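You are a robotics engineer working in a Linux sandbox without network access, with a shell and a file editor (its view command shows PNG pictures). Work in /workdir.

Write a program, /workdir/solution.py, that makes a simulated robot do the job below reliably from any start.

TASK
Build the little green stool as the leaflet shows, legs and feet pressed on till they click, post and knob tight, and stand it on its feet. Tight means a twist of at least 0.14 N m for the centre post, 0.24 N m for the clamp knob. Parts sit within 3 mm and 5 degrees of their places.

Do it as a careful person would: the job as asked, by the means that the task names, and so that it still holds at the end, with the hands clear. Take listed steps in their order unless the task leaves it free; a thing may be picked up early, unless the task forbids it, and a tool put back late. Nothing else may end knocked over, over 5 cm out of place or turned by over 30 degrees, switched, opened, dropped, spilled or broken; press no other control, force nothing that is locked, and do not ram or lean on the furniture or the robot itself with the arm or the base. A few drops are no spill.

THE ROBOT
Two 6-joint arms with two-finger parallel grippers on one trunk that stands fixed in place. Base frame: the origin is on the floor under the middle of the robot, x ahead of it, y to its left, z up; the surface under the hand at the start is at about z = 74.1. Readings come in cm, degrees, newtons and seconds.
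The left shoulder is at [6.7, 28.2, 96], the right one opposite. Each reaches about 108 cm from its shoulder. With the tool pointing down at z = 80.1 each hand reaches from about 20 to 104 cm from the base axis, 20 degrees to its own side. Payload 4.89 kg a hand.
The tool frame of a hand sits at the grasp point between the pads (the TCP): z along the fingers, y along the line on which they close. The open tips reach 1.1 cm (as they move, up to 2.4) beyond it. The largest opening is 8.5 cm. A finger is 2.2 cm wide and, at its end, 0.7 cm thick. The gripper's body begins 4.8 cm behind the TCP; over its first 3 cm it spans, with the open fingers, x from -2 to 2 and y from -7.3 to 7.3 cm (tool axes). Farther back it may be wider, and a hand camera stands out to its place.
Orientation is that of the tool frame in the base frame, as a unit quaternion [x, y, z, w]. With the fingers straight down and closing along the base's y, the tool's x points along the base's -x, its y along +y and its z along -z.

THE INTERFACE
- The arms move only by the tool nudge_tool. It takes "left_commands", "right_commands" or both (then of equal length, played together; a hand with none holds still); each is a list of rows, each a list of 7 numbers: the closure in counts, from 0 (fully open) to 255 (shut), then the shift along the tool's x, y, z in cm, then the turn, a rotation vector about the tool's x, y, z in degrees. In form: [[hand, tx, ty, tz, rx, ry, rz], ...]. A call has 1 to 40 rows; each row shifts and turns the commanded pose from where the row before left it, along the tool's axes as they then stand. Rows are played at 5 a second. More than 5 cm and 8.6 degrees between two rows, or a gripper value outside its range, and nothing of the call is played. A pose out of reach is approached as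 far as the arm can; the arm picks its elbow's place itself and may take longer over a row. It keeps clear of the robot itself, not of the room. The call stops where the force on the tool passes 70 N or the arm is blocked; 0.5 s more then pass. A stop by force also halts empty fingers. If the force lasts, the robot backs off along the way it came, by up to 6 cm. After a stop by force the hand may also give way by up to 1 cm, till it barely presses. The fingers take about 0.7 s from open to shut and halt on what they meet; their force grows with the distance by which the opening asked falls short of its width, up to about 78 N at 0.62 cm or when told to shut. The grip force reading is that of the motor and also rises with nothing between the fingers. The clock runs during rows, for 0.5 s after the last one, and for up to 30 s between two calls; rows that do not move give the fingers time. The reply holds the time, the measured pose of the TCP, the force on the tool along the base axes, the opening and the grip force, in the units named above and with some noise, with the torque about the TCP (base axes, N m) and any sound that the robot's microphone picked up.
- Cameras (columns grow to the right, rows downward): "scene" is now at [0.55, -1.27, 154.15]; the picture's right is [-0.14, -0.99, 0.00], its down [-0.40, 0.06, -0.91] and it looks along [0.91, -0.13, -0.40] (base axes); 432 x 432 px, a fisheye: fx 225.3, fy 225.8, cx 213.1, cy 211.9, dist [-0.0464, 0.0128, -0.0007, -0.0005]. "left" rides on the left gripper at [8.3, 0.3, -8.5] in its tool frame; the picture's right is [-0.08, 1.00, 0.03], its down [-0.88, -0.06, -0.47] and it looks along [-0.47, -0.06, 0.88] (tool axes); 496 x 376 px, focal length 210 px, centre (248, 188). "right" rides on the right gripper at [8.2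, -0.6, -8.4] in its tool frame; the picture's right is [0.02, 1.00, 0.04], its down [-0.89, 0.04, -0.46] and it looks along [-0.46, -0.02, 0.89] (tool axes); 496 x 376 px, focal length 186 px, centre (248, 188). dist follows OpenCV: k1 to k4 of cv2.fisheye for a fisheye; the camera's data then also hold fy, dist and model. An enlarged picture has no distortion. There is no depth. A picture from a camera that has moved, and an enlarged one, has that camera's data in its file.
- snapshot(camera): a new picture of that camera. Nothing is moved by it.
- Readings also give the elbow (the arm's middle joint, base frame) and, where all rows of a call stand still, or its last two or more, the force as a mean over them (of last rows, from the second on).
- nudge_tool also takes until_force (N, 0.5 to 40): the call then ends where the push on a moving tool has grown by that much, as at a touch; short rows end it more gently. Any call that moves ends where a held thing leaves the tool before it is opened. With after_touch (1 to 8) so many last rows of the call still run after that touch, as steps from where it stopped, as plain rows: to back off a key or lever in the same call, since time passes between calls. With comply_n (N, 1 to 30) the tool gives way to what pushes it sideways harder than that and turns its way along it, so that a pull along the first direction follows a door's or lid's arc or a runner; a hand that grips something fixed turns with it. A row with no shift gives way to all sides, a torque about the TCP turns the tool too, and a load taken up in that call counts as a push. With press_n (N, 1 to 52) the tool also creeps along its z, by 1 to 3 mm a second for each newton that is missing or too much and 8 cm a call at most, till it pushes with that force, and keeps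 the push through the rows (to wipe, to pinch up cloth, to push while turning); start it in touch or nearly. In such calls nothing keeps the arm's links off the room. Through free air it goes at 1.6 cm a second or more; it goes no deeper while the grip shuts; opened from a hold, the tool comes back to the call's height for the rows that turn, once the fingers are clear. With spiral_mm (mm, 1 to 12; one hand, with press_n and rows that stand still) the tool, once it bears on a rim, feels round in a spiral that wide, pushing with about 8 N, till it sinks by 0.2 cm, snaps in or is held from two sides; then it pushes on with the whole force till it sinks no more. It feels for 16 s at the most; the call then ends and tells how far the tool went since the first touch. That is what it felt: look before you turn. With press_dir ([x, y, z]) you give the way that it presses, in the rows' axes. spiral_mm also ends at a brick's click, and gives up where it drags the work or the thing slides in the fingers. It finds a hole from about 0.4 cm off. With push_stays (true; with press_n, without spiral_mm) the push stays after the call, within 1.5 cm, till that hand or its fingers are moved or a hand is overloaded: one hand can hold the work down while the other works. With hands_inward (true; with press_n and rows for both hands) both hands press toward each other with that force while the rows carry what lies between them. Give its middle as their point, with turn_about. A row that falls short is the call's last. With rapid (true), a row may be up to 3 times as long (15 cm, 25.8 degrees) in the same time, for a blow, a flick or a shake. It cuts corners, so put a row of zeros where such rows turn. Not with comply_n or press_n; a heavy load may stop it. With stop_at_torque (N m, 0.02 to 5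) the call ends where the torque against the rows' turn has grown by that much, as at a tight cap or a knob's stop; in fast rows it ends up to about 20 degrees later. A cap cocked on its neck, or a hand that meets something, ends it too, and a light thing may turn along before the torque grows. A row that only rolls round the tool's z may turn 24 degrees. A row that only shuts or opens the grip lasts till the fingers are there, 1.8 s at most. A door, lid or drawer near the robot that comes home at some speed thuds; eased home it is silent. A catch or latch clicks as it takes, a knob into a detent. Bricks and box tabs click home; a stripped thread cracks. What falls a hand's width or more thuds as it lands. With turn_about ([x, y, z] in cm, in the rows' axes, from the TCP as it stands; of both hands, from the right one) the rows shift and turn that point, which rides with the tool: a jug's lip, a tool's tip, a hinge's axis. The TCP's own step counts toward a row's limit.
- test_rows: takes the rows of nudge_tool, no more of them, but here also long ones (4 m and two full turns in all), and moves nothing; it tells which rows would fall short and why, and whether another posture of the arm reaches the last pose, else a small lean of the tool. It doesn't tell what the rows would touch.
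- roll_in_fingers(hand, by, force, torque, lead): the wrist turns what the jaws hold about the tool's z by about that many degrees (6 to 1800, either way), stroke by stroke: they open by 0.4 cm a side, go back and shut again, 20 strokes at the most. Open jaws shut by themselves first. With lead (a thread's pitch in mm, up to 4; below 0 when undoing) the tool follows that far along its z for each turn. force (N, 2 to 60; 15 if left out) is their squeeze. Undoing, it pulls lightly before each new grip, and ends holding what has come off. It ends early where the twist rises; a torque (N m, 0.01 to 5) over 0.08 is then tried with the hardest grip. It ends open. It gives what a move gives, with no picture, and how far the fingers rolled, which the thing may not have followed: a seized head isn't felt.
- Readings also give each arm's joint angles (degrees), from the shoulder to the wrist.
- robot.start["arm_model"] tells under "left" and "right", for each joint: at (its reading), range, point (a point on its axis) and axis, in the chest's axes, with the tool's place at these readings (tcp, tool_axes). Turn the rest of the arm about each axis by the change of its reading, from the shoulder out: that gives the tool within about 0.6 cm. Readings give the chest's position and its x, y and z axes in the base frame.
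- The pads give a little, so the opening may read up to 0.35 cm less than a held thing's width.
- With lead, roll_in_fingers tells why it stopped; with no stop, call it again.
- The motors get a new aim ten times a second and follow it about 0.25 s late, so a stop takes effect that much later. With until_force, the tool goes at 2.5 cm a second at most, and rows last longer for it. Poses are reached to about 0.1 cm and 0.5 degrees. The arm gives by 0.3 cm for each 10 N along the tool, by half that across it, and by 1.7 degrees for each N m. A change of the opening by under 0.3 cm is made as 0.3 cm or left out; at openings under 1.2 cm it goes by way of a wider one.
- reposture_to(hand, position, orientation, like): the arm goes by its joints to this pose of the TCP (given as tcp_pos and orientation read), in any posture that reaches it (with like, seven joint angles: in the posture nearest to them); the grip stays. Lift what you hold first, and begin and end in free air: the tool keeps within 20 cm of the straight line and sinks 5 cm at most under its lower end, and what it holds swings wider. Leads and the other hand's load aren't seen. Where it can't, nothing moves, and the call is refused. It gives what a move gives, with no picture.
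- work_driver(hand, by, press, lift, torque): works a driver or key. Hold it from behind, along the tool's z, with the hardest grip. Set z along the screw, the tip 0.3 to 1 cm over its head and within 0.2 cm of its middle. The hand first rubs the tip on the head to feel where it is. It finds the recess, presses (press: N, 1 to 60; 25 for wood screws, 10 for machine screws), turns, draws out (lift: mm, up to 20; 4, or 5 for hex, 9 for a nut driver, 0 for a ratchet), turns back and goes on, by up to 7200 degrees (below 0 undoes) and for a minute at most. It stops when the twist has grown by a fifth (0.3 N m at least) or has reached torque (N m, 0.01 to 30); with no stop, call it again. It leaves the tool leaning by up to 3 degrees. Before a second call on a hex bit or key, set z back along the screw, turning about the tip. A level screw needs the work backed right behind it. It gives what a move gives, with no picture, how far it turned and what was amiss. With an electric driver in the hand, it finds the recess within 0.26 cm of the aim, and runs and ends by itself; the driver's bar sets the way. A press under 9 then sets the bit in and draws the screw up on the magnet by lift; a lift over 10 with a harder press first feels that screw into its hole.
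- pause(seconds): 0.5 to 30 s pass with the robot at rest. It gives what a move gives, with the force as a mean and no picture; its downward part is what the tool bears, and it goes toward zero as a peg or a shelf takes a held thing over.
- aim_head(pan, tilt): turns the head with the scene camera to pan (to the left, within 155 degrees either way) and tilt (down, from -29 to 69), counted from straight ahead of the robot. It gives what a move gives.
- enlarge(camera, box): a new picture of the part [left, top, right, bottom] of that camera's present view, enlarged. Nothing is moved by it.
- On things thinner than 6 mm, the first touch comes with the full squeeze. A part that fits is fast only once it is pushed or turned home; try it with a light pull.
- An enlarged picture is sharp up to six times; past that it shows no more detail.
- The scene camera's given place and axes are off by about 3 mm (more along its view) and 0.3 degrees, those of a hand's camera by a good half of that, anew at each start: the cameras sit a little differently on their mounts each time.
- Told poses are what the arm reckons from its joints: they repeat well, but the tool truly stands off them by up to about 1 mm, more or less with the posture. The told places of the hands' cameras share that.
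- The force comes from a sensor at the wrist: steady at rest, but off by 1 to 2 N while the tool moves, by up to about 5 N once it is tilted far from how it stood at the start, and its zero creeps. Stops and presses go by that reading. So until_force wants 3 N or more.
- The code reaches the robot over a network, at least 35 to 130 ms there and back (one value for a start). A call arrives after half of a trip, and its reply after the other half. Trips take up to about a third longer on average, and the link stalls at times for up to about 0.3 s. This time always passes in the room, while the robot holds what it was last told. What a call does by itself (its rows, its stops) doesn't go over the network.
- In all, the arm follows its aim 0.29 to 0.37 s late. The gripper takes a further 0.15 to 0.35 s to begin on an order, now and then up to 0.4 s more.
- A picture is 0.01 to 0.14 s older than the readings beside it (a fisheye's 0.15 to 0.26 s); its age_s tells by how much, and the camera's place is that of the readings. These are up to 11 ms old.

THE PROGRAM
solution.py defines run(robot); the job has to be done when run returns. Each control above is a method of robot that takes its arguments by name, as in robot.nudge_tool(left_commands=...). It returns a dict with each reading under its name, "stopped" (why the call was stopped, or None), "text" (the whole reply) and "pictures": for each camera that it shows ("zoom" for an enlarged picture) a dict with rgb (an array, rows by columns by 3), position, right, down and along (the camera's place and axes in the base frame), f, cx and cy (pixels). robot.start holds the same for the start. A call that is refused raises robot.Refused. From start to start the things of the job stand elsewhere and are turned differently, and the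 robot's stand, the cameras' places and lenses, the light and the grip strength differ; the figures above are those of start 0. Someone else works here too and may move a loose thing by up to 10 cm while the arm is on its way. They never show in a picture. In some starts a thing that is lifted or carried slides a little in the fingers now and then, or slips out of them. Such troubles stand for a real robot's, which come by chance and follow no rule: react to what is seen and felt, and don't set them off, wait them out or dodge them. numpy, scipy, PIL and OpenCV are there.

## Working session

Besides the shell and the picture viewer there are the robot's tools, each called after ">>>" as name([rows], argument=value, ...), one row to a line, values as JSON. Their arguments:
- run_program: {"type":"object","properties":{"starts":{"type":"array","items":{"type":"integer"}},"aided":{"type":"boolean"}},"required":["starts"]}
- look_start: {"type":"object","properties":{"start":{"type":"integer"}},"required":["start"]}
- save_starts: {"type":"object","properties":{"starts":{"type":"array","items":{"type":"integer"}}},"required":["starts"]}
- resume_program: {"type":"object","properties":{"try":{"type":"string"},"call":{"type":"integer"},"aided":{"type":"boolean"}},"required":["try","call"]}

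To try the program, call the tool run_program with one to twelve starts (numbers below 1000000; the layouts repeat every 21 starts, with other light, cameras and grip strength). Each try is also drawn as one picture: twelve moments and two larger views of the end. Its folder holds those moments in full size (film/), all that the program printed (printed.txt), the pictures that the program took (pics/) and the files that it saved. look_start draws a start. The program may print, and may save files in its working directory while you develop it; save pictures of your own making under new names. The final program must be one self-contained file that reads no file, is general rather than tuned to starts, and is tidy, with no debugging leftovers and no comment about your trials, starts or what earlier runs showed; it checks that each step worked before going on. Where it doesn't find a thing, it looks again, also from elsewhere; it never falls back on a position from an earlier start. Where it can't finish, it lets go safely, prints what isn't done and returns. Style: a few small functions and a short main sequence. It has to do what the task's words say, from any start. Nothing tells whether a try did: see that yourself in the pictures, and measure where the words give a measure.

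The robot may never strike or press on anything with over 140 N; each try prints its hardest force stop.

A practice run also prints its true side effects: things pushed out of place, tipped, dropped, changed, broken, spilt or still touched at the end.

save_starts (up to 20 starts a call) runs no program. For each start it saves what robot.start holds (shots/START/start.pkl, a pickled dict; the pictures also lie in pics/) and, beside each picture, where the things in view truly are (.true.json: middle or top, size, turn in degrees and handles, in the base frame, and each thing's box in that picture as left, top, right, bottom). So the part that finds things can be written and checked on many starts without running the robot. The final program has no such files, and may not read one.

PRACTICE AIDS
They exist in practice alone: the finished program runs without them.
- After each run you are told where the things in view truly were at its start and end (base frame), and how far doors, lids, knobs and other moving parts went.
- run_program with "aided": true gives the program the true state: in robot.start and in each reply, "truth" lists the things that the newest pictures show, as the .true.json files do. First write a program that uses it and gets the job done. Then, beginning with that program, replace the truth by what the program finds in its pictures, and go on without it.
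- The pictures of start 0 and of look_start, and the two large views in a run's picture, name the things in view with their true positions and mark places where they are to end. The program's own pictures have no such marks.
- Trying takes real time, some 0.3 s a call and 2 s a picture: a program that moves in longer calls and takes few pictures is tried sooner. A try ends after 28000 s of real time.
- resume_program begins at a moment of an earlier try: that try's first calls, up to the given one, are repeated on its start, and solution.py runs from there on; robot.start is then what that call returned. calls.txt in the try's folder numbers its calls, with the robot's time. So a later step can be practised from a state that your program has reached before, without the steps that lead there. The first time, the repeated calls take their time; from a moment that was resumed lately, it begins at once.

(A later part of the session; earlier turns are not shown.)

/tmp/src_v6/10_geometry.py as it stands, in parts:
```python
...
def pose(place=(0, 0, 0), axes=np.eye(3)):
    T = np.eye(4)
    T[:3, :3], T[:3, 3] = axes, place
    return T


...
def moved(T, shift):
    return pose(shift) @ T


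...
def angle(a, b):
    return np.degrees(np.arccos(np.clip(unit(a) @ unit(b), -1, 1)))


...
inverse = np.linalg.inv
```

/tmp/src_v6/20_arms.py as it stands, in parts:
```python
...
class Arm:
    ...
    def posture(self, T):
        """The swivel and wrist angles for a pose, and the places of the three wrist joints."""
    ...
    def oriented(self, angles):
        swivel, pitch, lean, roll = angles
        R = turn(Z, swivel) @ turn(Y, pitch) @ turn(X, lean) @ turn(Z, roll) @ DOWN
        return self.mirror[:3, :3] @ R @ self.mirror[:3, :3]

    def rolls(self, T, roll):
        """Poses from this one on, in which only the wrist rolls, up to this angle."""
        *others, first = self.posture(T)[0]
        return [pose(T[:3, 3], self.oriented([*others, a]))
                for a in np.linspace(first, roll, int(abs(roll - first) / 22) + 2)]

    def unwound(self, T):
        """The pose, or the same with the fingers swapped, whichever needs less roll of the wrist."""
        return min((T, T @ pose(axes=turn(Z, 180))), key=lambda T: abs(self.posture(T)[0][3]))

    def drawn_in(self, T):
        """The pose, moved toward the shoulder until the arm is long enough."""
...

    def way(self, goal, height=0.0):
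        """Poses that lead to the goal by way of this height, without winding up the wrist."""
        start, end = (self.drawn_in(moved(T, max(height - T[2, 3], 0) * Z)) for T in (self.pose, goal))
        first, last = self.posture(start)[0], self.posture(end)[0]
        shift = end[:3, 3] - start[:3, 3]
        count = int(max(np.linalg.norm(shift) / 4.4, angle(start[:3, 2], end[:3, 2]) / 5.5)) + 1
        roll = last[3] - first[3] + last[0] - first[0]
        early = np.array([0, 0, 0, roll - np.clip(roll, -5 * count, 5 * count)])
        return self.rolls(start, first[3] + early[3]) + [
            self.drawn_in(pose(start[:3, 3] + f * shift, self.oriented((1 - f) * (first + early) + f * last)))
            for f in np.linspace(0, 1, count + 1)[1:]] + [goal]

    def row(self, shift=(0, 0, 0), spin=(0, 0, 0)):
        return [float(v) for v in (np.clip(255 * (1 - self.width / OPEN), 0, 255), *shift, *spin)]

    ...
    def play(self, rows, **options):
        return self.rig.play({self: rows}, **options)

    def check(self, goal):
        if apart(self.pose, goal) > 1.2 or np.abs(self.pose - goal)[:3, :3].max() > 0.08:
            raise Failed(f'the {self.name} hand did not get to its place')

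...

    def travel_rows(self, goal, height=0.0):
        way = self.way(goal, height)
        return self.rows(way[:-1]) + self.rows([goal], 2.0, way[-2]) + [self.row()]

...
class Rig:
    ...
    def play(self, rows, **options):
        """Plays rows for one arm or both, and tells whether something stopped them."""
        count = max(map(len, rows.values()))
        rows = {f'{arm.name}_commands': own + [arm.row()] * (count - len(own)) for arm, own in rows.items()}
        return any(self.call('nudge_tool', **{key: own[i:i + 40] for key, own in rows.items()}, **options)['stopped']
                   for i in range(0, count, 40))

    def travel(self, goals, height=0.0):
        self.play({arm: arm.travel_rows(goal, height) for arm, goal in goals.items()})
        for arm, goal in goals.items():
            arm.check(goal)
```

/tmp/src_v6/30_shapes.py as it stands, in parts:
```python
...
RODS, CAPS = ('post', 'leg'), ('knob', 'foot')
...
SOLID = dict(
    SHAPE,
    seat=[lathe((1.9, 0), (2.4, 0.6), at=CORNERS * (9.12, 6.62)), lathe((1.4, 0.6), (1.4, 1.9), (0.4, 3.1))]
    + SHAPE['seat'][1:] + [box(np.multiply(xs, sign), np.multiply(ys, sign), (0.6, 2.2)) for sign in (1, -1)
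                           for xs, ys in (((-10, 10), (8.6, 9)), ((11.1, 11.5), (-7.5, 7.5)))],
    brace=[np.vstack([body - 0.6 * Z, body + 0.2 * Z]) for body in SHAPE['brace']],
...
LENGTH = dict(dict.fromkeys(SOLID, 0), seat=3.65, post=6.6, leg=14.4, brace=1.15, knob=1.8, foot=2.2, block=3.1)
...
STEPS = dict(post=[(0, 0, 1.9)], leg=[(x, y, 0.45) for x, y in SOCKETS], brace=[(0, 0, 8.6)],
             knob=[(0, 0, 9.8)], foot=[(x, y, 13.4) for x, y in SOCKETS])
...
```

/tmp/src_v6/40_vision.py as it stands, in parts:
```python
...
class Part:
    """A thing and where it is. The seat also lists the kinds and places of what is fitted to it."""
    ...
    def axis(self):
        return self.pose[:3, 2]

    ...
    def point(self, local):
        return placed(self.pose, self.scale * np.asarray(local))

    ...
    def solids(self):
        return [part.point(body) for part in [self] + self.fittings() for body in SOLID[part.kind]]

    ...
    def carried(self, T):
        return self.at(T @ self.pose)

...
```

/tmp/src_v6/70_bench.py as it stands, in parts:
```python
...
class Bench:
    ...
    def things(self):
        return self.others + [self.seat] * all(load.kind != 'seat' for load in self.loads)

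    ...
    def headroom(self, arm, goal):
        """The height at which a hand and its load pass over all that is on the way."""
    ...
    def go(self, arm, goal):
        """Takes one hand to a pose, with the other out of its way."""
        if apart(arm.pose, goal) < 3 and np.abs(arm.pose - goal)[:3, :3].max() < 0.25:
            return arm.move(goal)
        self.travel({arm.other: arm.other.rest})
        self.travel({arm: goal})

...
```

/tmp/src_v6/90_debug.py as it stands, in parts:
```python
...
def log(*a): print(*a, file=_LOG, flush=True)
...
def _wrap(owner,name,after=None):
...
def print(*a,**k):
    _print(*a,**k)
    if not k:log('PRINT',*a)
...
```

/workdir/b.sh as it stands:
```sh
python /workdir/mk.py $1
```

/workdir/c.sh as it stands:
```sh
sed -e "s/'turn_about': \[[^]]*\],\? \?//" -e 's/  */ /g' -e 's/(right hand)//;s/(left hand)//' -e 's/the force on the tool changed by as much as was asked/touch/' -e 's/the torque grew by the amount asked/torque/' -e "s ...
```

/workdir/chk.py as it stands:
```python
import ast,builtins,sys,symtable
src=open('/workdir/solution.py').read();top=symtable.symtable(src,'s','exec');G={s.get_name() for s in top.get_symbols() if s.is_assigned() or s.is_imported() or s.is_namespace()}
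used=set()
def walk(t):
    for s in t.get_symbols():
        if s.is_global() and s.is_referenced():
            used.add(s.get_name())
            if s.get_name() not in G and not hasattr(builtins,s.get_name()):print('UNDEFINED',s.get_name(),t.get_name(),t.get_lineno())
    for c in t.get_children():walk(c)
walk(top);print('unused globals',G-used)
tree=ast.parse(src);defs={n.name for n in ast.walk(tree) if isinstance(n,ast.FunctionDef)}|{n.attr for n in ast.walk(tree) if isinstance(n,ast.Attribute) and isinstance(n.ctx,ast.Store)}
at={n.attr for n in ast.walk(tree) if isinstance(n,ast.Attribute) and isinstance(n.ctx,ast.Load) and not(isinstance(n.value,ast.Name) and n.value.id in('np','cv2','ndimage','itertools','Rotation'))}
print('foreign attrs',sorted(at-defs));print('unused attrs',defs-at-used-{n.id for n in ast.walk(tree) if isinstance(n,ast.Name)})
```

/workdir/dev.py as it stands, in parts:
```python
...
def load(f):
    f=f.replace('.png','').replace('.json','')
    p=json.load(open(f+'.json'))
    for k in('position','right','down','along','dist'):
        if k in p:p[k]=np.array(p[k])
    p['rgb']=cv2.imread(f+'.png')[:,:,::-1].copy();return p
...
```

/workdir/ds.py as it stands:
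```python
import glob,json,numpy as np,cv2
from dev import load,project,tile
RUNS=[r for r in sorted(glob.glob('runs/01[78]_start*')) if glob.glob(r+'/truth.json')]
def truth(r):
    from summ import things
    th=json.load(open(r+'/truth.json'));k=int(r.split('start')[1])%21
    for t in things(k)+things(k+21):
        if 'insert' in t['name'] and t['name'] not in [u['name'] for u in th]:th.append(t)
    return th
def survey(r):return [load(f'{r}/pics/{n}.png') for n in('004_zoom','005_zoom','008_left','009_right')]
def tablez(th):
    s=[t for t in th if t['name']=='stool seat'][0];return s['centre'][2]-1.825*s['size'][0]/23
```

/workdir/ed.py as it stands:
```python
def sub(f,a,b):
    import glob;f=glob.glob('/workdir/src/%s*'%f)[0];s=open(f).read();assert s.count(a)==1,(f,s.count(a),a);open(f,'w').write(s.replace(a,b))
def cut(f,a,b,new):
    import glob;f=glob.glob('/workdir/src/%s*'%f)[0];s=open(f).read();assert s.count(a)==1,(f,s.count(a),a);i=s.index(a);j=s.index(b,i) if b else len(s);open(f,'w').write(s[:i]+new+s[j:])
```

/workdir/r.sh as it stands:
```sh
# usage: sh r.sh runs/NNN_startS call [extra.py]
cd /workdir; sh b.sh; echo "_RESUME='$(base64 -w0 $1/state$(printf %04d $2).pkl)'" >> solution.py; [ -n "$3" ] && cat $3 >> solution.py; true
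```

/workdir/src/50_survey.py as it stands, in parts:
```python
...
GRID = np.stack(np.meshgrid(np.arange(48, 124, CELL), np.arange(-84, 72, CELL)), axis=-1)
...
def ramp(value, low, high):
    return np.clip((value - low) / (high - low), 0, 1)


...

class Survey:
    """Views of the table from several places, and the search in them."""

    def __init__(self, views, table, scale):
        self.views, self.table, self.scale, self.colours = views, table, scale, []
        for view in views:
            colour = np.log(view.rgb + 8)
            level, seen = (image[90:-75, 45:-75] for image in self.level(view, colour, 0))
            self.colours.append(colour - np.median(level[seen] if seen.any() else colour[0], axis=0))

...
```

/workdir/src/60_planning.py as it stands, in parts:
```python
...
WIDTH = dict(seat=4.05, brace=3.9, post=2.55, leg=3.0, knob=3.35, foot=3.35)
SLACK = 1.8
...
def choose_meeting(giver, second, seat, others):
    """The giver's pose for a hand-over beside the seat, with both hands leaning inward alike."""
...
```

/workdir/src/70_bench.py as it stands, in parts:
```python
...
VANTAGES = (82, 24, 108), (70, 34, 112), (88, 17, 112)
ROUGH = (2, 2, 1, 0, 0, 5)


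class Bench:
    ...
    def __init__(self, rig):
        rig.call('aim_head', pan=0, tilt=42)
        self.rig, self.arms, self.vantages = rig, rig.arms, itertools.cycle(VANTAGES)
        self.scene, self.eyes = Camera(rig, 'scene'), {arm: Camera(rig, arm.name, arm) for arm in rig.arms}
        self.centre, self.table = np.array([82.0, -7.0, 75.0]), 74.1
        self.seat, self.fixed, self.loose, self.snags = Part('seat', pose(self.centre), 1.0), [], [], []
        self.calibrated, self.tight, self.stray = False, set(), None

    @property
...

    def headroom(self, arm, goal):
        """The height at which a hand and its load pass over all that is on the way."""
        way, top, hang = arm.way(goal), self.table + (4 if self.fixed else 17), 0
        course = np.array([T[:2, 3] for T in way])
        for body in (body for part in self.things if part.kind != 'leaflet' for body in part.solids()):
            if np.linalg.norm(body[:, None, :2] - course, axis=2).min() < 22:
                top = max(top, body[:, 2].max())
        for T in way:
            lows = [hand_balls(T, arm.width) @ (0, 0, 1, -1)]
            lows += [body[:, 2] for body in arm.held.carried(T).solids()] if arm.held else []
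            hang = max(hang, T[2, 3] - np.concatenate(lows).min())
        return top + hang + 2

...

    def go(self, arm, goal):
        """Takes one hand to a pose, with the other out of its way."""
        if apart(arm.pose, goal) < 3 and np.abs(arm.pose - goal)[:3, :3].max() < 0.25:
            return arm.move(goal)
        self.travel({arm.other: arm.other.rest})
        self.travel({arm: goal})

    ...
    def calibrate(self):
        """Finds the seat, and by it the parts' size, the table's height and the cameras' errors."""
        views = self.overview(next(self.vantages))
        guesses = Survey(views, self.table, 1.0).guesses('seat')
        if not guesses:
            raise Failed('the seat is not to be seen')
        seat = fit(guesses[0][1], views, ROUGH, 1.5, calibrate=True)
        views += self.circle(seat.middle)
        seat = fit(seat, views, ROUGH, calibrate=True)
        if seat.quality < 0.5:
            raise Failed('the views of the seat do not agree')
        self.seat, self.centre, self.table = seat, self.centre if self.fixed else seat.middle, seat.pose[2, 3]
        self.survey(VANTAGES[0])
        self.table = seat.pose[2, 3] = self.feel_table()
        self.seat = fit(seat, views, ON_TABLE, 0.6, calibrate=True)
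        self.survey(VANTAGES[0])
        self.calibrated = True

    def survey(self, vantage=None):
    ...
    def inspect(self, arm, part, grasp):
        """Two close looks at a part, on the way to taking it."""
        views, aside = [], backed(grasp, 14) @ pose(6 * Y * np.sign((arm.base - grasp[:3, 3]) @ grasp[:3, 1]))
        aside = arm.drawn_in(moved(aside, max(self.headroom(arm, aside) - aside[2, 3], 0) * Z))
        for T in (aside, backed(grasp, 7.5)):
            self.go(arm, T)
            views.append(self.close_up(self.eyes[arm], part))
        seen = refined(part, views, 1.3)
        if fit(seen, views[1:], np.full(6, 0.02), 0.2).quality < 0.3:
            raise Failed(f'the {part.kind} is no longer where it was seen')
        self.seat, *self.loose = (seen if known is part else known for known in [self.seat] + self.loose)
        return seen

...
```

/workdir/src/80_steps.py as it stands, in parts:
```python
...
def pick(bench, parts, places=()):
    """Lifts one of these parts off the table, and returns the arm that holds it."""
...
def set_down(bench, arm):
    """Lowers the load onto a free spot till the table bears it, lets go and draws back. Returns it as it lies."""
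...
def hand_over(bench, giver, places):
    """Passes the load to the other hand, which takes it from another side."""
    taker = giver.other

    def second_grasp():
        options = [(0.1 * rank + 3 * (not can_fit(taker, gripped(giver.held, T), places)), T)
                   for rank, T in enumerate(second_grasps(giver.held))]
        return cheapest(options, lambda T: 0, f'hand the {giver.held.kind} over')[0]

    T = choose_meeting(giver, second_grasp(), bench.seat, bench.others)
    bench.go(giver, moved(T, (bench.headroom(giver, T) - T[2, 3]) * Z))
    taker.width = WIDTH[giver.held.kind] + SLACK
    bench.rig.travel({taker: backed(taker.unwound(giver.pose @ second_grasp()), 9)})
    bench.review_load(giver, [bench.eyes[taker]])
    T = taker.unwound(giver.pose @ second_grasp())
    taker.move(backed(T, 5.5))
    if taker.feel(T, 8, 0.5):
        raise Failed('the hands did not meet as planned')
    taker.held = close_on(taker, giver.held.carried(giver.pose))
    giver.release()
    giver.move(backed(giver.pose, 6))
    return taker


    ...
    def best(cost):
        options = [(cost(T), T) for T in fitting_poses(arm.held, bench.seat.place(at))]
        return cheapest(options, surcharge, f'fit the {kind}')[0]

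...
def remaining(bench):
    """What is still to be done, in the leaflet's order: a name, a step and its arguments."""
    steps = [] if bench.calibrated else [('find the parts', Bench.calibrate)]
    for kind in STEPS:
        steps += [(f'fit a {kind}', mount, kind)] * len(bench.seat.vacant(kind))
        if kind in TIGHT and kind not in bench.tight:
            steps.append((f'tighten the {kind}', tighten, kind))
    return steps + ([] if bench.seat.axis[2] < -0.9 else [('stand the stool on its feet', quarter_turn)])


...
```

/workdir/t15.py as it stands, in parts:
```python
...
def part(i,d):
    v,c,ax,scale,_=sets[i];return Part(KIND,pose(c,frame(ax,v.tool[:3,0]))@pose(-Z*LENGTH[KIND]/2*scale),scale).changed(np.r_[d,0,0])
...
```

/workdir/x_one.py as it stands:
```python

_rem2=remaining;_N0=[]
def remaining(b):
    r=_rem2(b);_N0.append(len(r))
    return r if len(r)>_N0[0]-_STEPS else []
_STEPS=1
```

```bash
cd /workdir && cat > st5.py <<'E'
import glob,re,numpy as np
n=0;seen=set()
for f in sorted(glob.glob('runs/0[1-9]*/log.txt')):
    t=open(f).read()
    if not t.lstrip().startswith('#1 t1 ') and not t.lstrip().startswith('#1 t2 '): continue
    n+=1;L=t.split('\n');tb=re.findall(r'SURVEY table (\S+)',t)
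    for i,l in enumerate(L):
        m=re.search(r'the (\w+) slipped out of the (\w+)',l)
        if m and 'FAILED' in L[i-1]:
            ps=re.findall(r'\[([^]]*)\]',L[i-1]);p=np.array(ps[m[2]=='right'].split(','),float)
            step=[x for x in L[:i] if x.startswith('==')][-1].split()[1]
            rest='\n'.join(L[i:]).split('SURVEY',1)[-1].split('==')[0]
            q=[np.array(x.split(),float) for x in re.findall(m[1]+r' \[([^]]*)\]',rest)]
            print(f[5:-8],m[1],step,p[:2].round(),'h%.0f'%(p[2]-float(tb[-1])),'d',[int(np.hypot(*(a-p)[:2])) for a in q])
print(n)
E
python st5.py | grep -v seat; cat > t24.py <<'E'
from vt import *
import pickle,glob,re
done=set()
for d in sorted(glob.glob('runs/0[2-9]*'))[::-1]:
    s=int(re.search(r'start(\d+)',d)[1]);st=sorted(glob.glob(d+'/state*.pkl'))
    if len(st)<2 or s in done or not open(d+'/log.txt').read(12).strip().startswith(('#1 t1 ','#1 t2 ')):continue
    done.add(s);D=pickle.load(open(st[1],'rb'));fx=[Part(*p) for p in D['fixed']]
    if fx[-1].kind!='block':continue
    for p in [Part(*p) for p in D['loose']]:
        if p.kind in RODS and not p.upright:
            q=p.carried(inverse(fx[-1].pose));c=q.point(0.42*LENGTH[p.kind]*Z)
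            e=np.array([13.4,10.6])*fx[-1].scale-np.abs(c[:2]+(4.3*fx[-1].scale,0));k=e.argmin()
            if abs(e[k])<2.0 and abs(q.axis[k])<0.75:print(s%21,s,p.kind,'in %.1f'%e[k],'xy'[k],'cross %.2f'%abs(q.axis[k]),'h %.1f'%(c[2]-WIDTH[p.kind]/2*p.scale))
E
python t24.py | sort -n | tr '\n' ';'
```

```text
030_start54 brace line_up [76. -4.] h13 d [0, 0]
030_start56 leg pick [94. 50.] h6 d [4, 13]
042_start62 post line_up [74. -5.] h12 d [4, 4]
042_start62 leg line_up [66. 25.] h25 d [11, 28, 25, 0]
051_start71 brace line_up [81. -7.] h23 d [9, 9]
051_start75 post hand_over [86. 38.] h19 d [21]
051_start75 post hand_over [91. 44.] h19 d [69]
051_start76 foot pick [ 77. -42.] h7 d [0, 12]
051_start82 leg set_down [98. 32.] h16 d []
87
3 66 post in -0.6 y cross 0.70 h 1.2;6 48 leg in 1.9 y cross 0.19 h 0.8;7 28 post in 0.5 x cross 0.01 h 0.7;7 70 post in -0.1 x cross 0.00 h 0.7;12 54 leg in 1.8 x cross 0.32 h 0.9;13 55 post in 1.8 x cross 0.37 h 1.1;13 76 post in 1.6 x cross 0.37 h 1.1;14 14 post in 0.5 x cross 0.21 h 0.7;14 56 post in 0.4 x cross 0.21 h 0.9;14 77 post in 0.5 x cross 0.18 h 0.7;19 19 leg in 0.4 y cross 0.01 h 0.0;19 40 leg in 0.5 y cross 0.03 h 1.0;19 61 leg in 0.5 y cross 0.02 h 1.1;19 82 leg in 0.5 y cross 0.02 h 1.1;
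```

```bash
cd /workdir && diff -rq src /tmp/src_v6; ls runs | tail -3; grep -n "GRID\[..., 0\] < 113\|best \* allowed\|found.append((best" src/50_survey.py; grep -n "def bring_near" -B2 -A18 src/80_steps.py | head -5; grep -n "bring_near" src/*.py
```

```text
051_start80
051_start81
051_start82
150:        low = low * (GRID[..., 0] < 113) * (1 - tops.get('leaflet', 0))
161:            for i, j in np.argwhere((best * allowed > 0.22) & (best == ndimage.maximum_filter(best, 7))):
163:                found.append((best[i, j], part.at(moved(part.pose, [*GRID[i, j], self.table + middle + rise]))))
84-
85-
86:def bring_near(bench):
87-    """Moves the seat nearer, if it is too far to be worked on from above and there is a better spot."""
88-    def remoteness(seat):
src/80_steps.py:86:def bring_near(bench):
src/80_steps.py:299:        bring_near(bench)
```

```bash
cd /workdir && python - <<'E'
from ed import *
sub('50','''        low = low * (GRID[..., 0] < 113) * (1 - tops.get('leaflet', 0))''','''        low = low * ramp(GRID[..., 0], 122, 110) * (1 - tops.get('leaflet', 0))''')
sub('50','''                found.append((best[i, j], part.at(moved(part.pose, [*GRID[i, j], self.table + middle + rise]))))''','''                found.append((best[i, j] * min(allowed[i, j], 1),
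                              part.carried(pose([*GRID[i, j], self.table + middle + rise]))))''')
sub('50','''class Survey:
''','''def teeters(leg, block):
    """Whether this is a leg that lies along the very edge of the block's base."""
    if (leg.kind, block.kind) != ('leg', 'block') or leg.upright:
        return False
    leg, base = leg.carried(inverse(block.pose)), block.scale * SOLID['block'][1][:, :2]
    inside = np.ptp(base, axis=0) / 2 - np.abs(leg.point(6 * Z)[:2] - base.mean(0))
    return -0.6 < inside.min() < 1.2 and abs(leg.axis[inside.argmin()]) < 0.5


class Survey:
''')
sub('70','''        self.calibrated, self.tight, self.stray = False, set(), None
''','''        self.calibrated, self.tight, self.stray, self.teetering = False, set(), None, []
''')
sub('70','''        self.calibrated = True
''','''        self.teetering = [part for part in self.loose for thing in self.fixed if teeters(part, thing)]
        self.calibrated = True
''')
sub('80','''def bring_near(bench):
''','''def make_safe(bench):
    """Lays a leg on the table that would roll off the insert at the least jolt."""
    legs, bench.teetering = bench.teetering, []
    set_down(bench, pick(bench, legs))


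def bring_near(bench):
''')
sub('80','''    for kind in STEPS:
        steps += [(f'fit a''','''    steps += [('take a leg off the edge of the insert', make_safe)] if bench.teetering else []
    for kind in STEPS:
        steps += [(f'fit a''')
E
cat > x_teeter.py <<'E'

def _tt(r,b,*a):b.teetering=[p for p in b.loose for t in b.fixed if teeters(p,t)]
_wrap(Bench,'__init__',_tt)
E
cat x_one.py >> x_teeter.py; ls runs/051_start82/state* | head -3; sh r.sh runs/051_start82 38 x_teeter.py; python chk.py | head -1
```

```text
runs/051_start82/state0004.pkl
runs/051_start82/state0038.pkl
runs/051_start82/state0101.pkl
unused globals {'run'}
```

>>> resume_program(try="051_start82", call=38)

```text
start 82: the program ran to its end; ended at 104 s after 23 calls; force stops 0; side effects: none; picture: runs/052_start82/film.png
truly, at the start (base frame, cm): stool seat middle [87.8, -5.3, 75.9], turned -109.0 degrees; cross brace middle [87.0, -34.5, 75.8], turned -20.0 degrees; centre post middle [75.4, 25.0, 76.1], turned -113.0 degrees; stool leg middle [85.9, 30.2, 82.2], turned 153.0 degrees; stool leg middle [84.0, 35.8, 76.4], turned -177.0 degrees; stool leg middle [105.8, 25.2, 75.6], turned -106.0 degrees; stool leg middle [102.7, 32.6, 81.4], turned -146.0 degrees; clamp knob middle [89.1, 14.6, 75.7], turned 178.0 degrees; rubber foot middle [73.3, -24.9, 75.9], turned 84.0 degrees; rubber foot middle [67.1, -41.1, 75.9], turned 74.0 degrees; rubber foot middle [72.0, -30.1, 75.9], turned 117.0 degrees; rubber foot middle [70.2, -34.9, 75.9], turned 66.0 degrees; stool brace insert middle [80.5, -36.2, 74.7], turned -104.0 degrees; stool leg insert middle [85.5, 25.3, 75.6], turned -89.0 degrees
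truly, at the end (base frame, cm): stool seat middle [87.8, -5.3, 75.9], turned -109.0 degrees; cross brace middle [87.0, -34.5, 75.8], turned -20.0 degrees; centre post middle [75.5, 25.0, 76.1], turned -24.0 degrees; stool leg middle [85.9, 30.2, 82.2], turned 153.0 degrees; stool leg middle [85.1, 43.0, 75.6], turned -90.0 degrees; stool leg middle [105.8, 25.2, 75.6], turned -106.0 degrees; stool leg middle [102.7, 32.6, 81.4], turned -146.0 degrees; clamp knob middle [89.1, 14.6, 75.7], turned 178.0 degrees; rubber foot middle [73.3, -24.9, 75.9], turned 84.0 degrees; rubber foot middle [67.1, -41.1, 75.9], turned 74.0 degrees; rubber foot middle [72.0, -30.1, 75.9], turned 117.0 degrees; rubber foot middle [70.2, -34.9, 75.9], turned 66.0 degrees
The stool is built and stands on its feet.
```

```bash
cd /workdir && cat runs/$(ls runs | tail -1)/log.txt | sh c.sh 140 | head -24
```

```text
 #1 t66 {pan: 0, tilt: 42}
== pick real 42
GRASP left leg [78.52 35.46 77.55] [ 0.01 0. -1. ] w4.8 held [-12.98 0. 1.01]
 #5 t70 R14 [48.05, -33.04, 120.09] F[0.2, -0.2, 0.0] Mz0.01 op8.52/0 q7=-6
 #6 t73 L12 [78.09, 41.45, 94.92] F[0.0, -0.2, -0.2] Mz0.02 op6.52/0 q7=-8
 #8 t75 L8 [78.49, 35.48, 85.1] F[0.4, -0.2, 0.2] Mz0.02 op6.52/0 q7=-3
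SEEN leg [83.89 35.75 76.32] ax[-1. -0.04 -0.02] q0.92 q2 0.95 
GRASP left leg [78.36 35.54 77.21] [ 0.02 0. -1. ] w4.8 held [-12.98 0. 1.01]
 #10 t77 L2 [78.19, 35.56, 84.71] F[0.0, -0.4, 0.0] Mz0.02 op4.84/0 q7=-3
 #11 t79 L3 [78.28, 35.49, 80.89] F[-0.5, 0.0, -0.2] Mz0.02 op4.84/0 q7=-3
 #12 t81 {until_force: 5} L10 [78.38, 35.59, 77.18] F[0.4, 0.1, -0.4] Mz0.02 op4.84/0 q7=-3
 #13 t83 L1 [78.37, 35.59, 77.2] F[0.8, 0.1, 0.2] Mz0.02 op3.44/0 q7=-3
 #14 t84 L1 [78.36, 35.58, 77.22] F[0.3, -0.4, 0.7] Mz0.02 op3.12/0 q7=-3
 #15 t86 L1 [78.36, 35.58, 77.28] F[0.2, -1.2, 1.1] Mz0.01 op2.4/36 q7=-3
 #16 t87 L5 [78.36, 35.59, 81.22] F[0.4, -0.1, -0.8] Mz-0.01 op2.4/37 q7=-3
== set_down real 58
 #17 t91 L14 [79.47, 43.01, 79.02] F[0.4, 0.1, 0.4] Mz0.03 op2.4/37 q7=-11
 #18 t95 {until_force: 4} L16 [79.54, 43.05, 76.54] F[0.1, -0.4, 0.7] Mz0.02 op2.4/37 q7=-12 stopped in row 16 : touch
 #19 t96 L1 [79.45, 43.06, 76.53] F[0.1, -0.4, 0.1] Mz0.0 op4.24/0 q7=-12
 #20 t98 L4 [79.49, 42.98, 81.48] F[0.6, 0.2, -0.7] Mz0.01 op4.24/0 q7=-12
== free_hands real 65
 #21 t99 L1 [79.49, 42.98, 81.49] F[0.5, 0.3, -0.8] Mz0.01 op6.04/0 q7=-12
 #22 t101 L4 [79.49, 42.99, 87.51] F[0.0, -0.1, -0.7] Mz0.0 op6.04/0 q7=-12
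 #23 t104 L14 [48.06, 32.99, 120.03] F[0.3, 0.1, -0.2] Mz0.0 op6.04/0 q7=-6
```

```bash
cd /workdir && cp -r src /tmp/src_v7 && grep -n "headroom\|\.travel(\|travel_rows\|\.way(" src/*.py | cut -c1-150; python - <<'E'
from ed import *
cut('20','    def way(self','    def row(self','''    def way(self, goal, lift):
        """Poses that lead to the goal without winding up the wrist, each raised by as much as lift asks."""
        def raised(T):
            return self.drawn_in(moved(T, lift(self, T) * Z))

        start, end = raised(self.pose), raised(goal)
        first, last = self.posture(start)[0], self.posture(end)[0]
        shift = end[:3, 3] - start[:3, 3]
        count = int(max(np.linalg.norm(shift) / 4.4, angle(start[:3, 2], end[:3, 2]) / 5.5)) + 1
        roll = last[3] - first[3] + last[0] - first[0]
        early = np.array([0, 0, 0, roll - np.clip(roll, -5 * count, 5 * count)])
        across = [pose(start[:3, 3] + f * shift, self.oriented((1 - f) * (first + early) + f * last))
                  for f in np.linspace(0, 1, count + 1)[1:]]
        return [*map(raised, self.rolls(start, first[3] + early[3]) + across), goal]

''')
sub('20','''    def travel_rows(self, goal, height=0.0):
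        way = self.way(goal, height)''','''    def travel_rows(self, goal, lift):
        way = self.way(goal, lift)''')
cut('20','''
    def travel(self, goals, height''',None,'')
cut('70','    def headroom','    def go(self','''    def lift(self, arm, T):
        """How far a pose has to be raised for the arm and its load to pass well clear of all things."""
        load = arm.held.carried(T).solids() if arm.held else []
        balls = np.vstack([arm.balls(T, arm.width)] + [np.insert(body[::3], 3, 0, axis=1) for body in load])
        floor = self.table + (4 if self.fixed else 17)
        tops = np.vstack([body for part in self.things if part.kind != 'leaflet' for body in part.solids()])
        tops = tops[tops[:, 2] > floor]
        beyond = np.linalg.norm(balls[:, None, :2] - tops[:, :2], axis=2) - balls[:, 3:] - BERTH
        heights = (tops[:, 2] - (1.2 if load else 0.4) * np.maximum(beyond, 0)).max(1, initial=floor)
        lack = (heights + 2.5 - balls @ (0, 0, 1, -1)).max()
        return lack * (lack > 0.5)

    def travel(self, goals):
        goals = {arm: goal for arm, goal in goals.items() if np.abs(arm.pose - goal).max() > 0.2}
        if goals:
            self.rig.play({arm: arm.travel_rows(goal, self.lift) for arm, goal in goals.items()})
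        for arm, goal in goals.items():
            arm.check(goal)

''')
sub('70','''ROUGH = (2, 2, 1, 0, 0, 5)
''','''ROUGH = (2, 2, 1, 0, 0, 5)
BERTH = 11  # A thing may have been moved by nearly this much since it was seen.
''')
sub('70','''moved(aside, max(self.headroom(arm, aside) - aside[2, 3], 0) * Z))''','''moved(aside, self.lift(arm, aside) * Z))''')
sub('80','''    T = choose_meeting(giver, second_grasp(), bench.seat, bench.others)
    bench.go(giver, moved(T, (bench.headroom(giver, T) - T[2, 3]) * Z))
    taker.width = WIDTH[giver.held.kind] + SLACK
    bench.rig.travel({''','''    T = choose_meeting(giver, second_grasp(), bench.seat, bench.others)
    bench.go(giver, moved(T, max(bench.lift(giver, T), bench.lift(taker, taker.unwound(T @ second_grasp()))) * Z))
    taker.width = WIDTH[giver.held.kind] + SLACK
    bench.travel({''')
E
sh b.sh; python chk.py | head -1; tail -8 src/20_arms.py; awk 'length>120' src/[1-8]*.py
```

```text
src/20_arms.py:122:    def travel_rows(self, goal, height=0.0):
src/20_arms.py:123:        way = self.way(goal, height)
src/20_arms.py:192:        self.play({arm: arm.travel_rows(goal, height) for arm, goal in goals.items()})
src/70_bench.py:31:    def headroom(self, arm, goal):
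src/70_bench.py:33:        way, top, hang = arm.way(goal), self.table + (4 if self.fixed else 17), 0
src/70_bench.py:47:            self.rig.travel(goals, max(self.headroom(arm, goal) for arm, goal in goals.items()))
src/70_bench.py:53:        self.travel({arm.other: arm.other.rest})
src/70_bench.py:54:        self.travel({arm: goal})
src/70_bench.py:57:        self.travel({arm: arm.rest for arm in self.arms})
src/70_bench.py:64:        self.travel({arm: lookouts[arm] if arm.held else arm.rest for arm in self.arms})
src/70_bench.py:68:        self.travel(lookouts)
src/70_bench.py:156:        aside = arm.drawn_in(moved(aside, max(self.headroom(arm, aside) - aside[2, 3], 0) * Z))
src/80_steps.py:118:    bench.go(giver, moved(T, (bench.headroom(giver, T) - T[2, 3]) * Z))
src/80_steps.py:120:    bench.rig.travel({taker: backed(taker.unwound(giver.pose @ second_grasp()), 9)})
unused globals {'run'}
        return reply

    def play(self, rows, **options):
        """Plays rows for one arm or both, and tells whether something stopped them."""
        count = max(map(len, rows.values()))
        rows = {f'{arm.name}_commands': own + [arm.row()] * (count - len(own)) for arm, own in rows.items()}
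        return any(self.call('nudge_tool', **{key: own[i:i + 40] for key, own in rows.items()}, **options)['stopped']
                   for i in range(0, count, 40))
```

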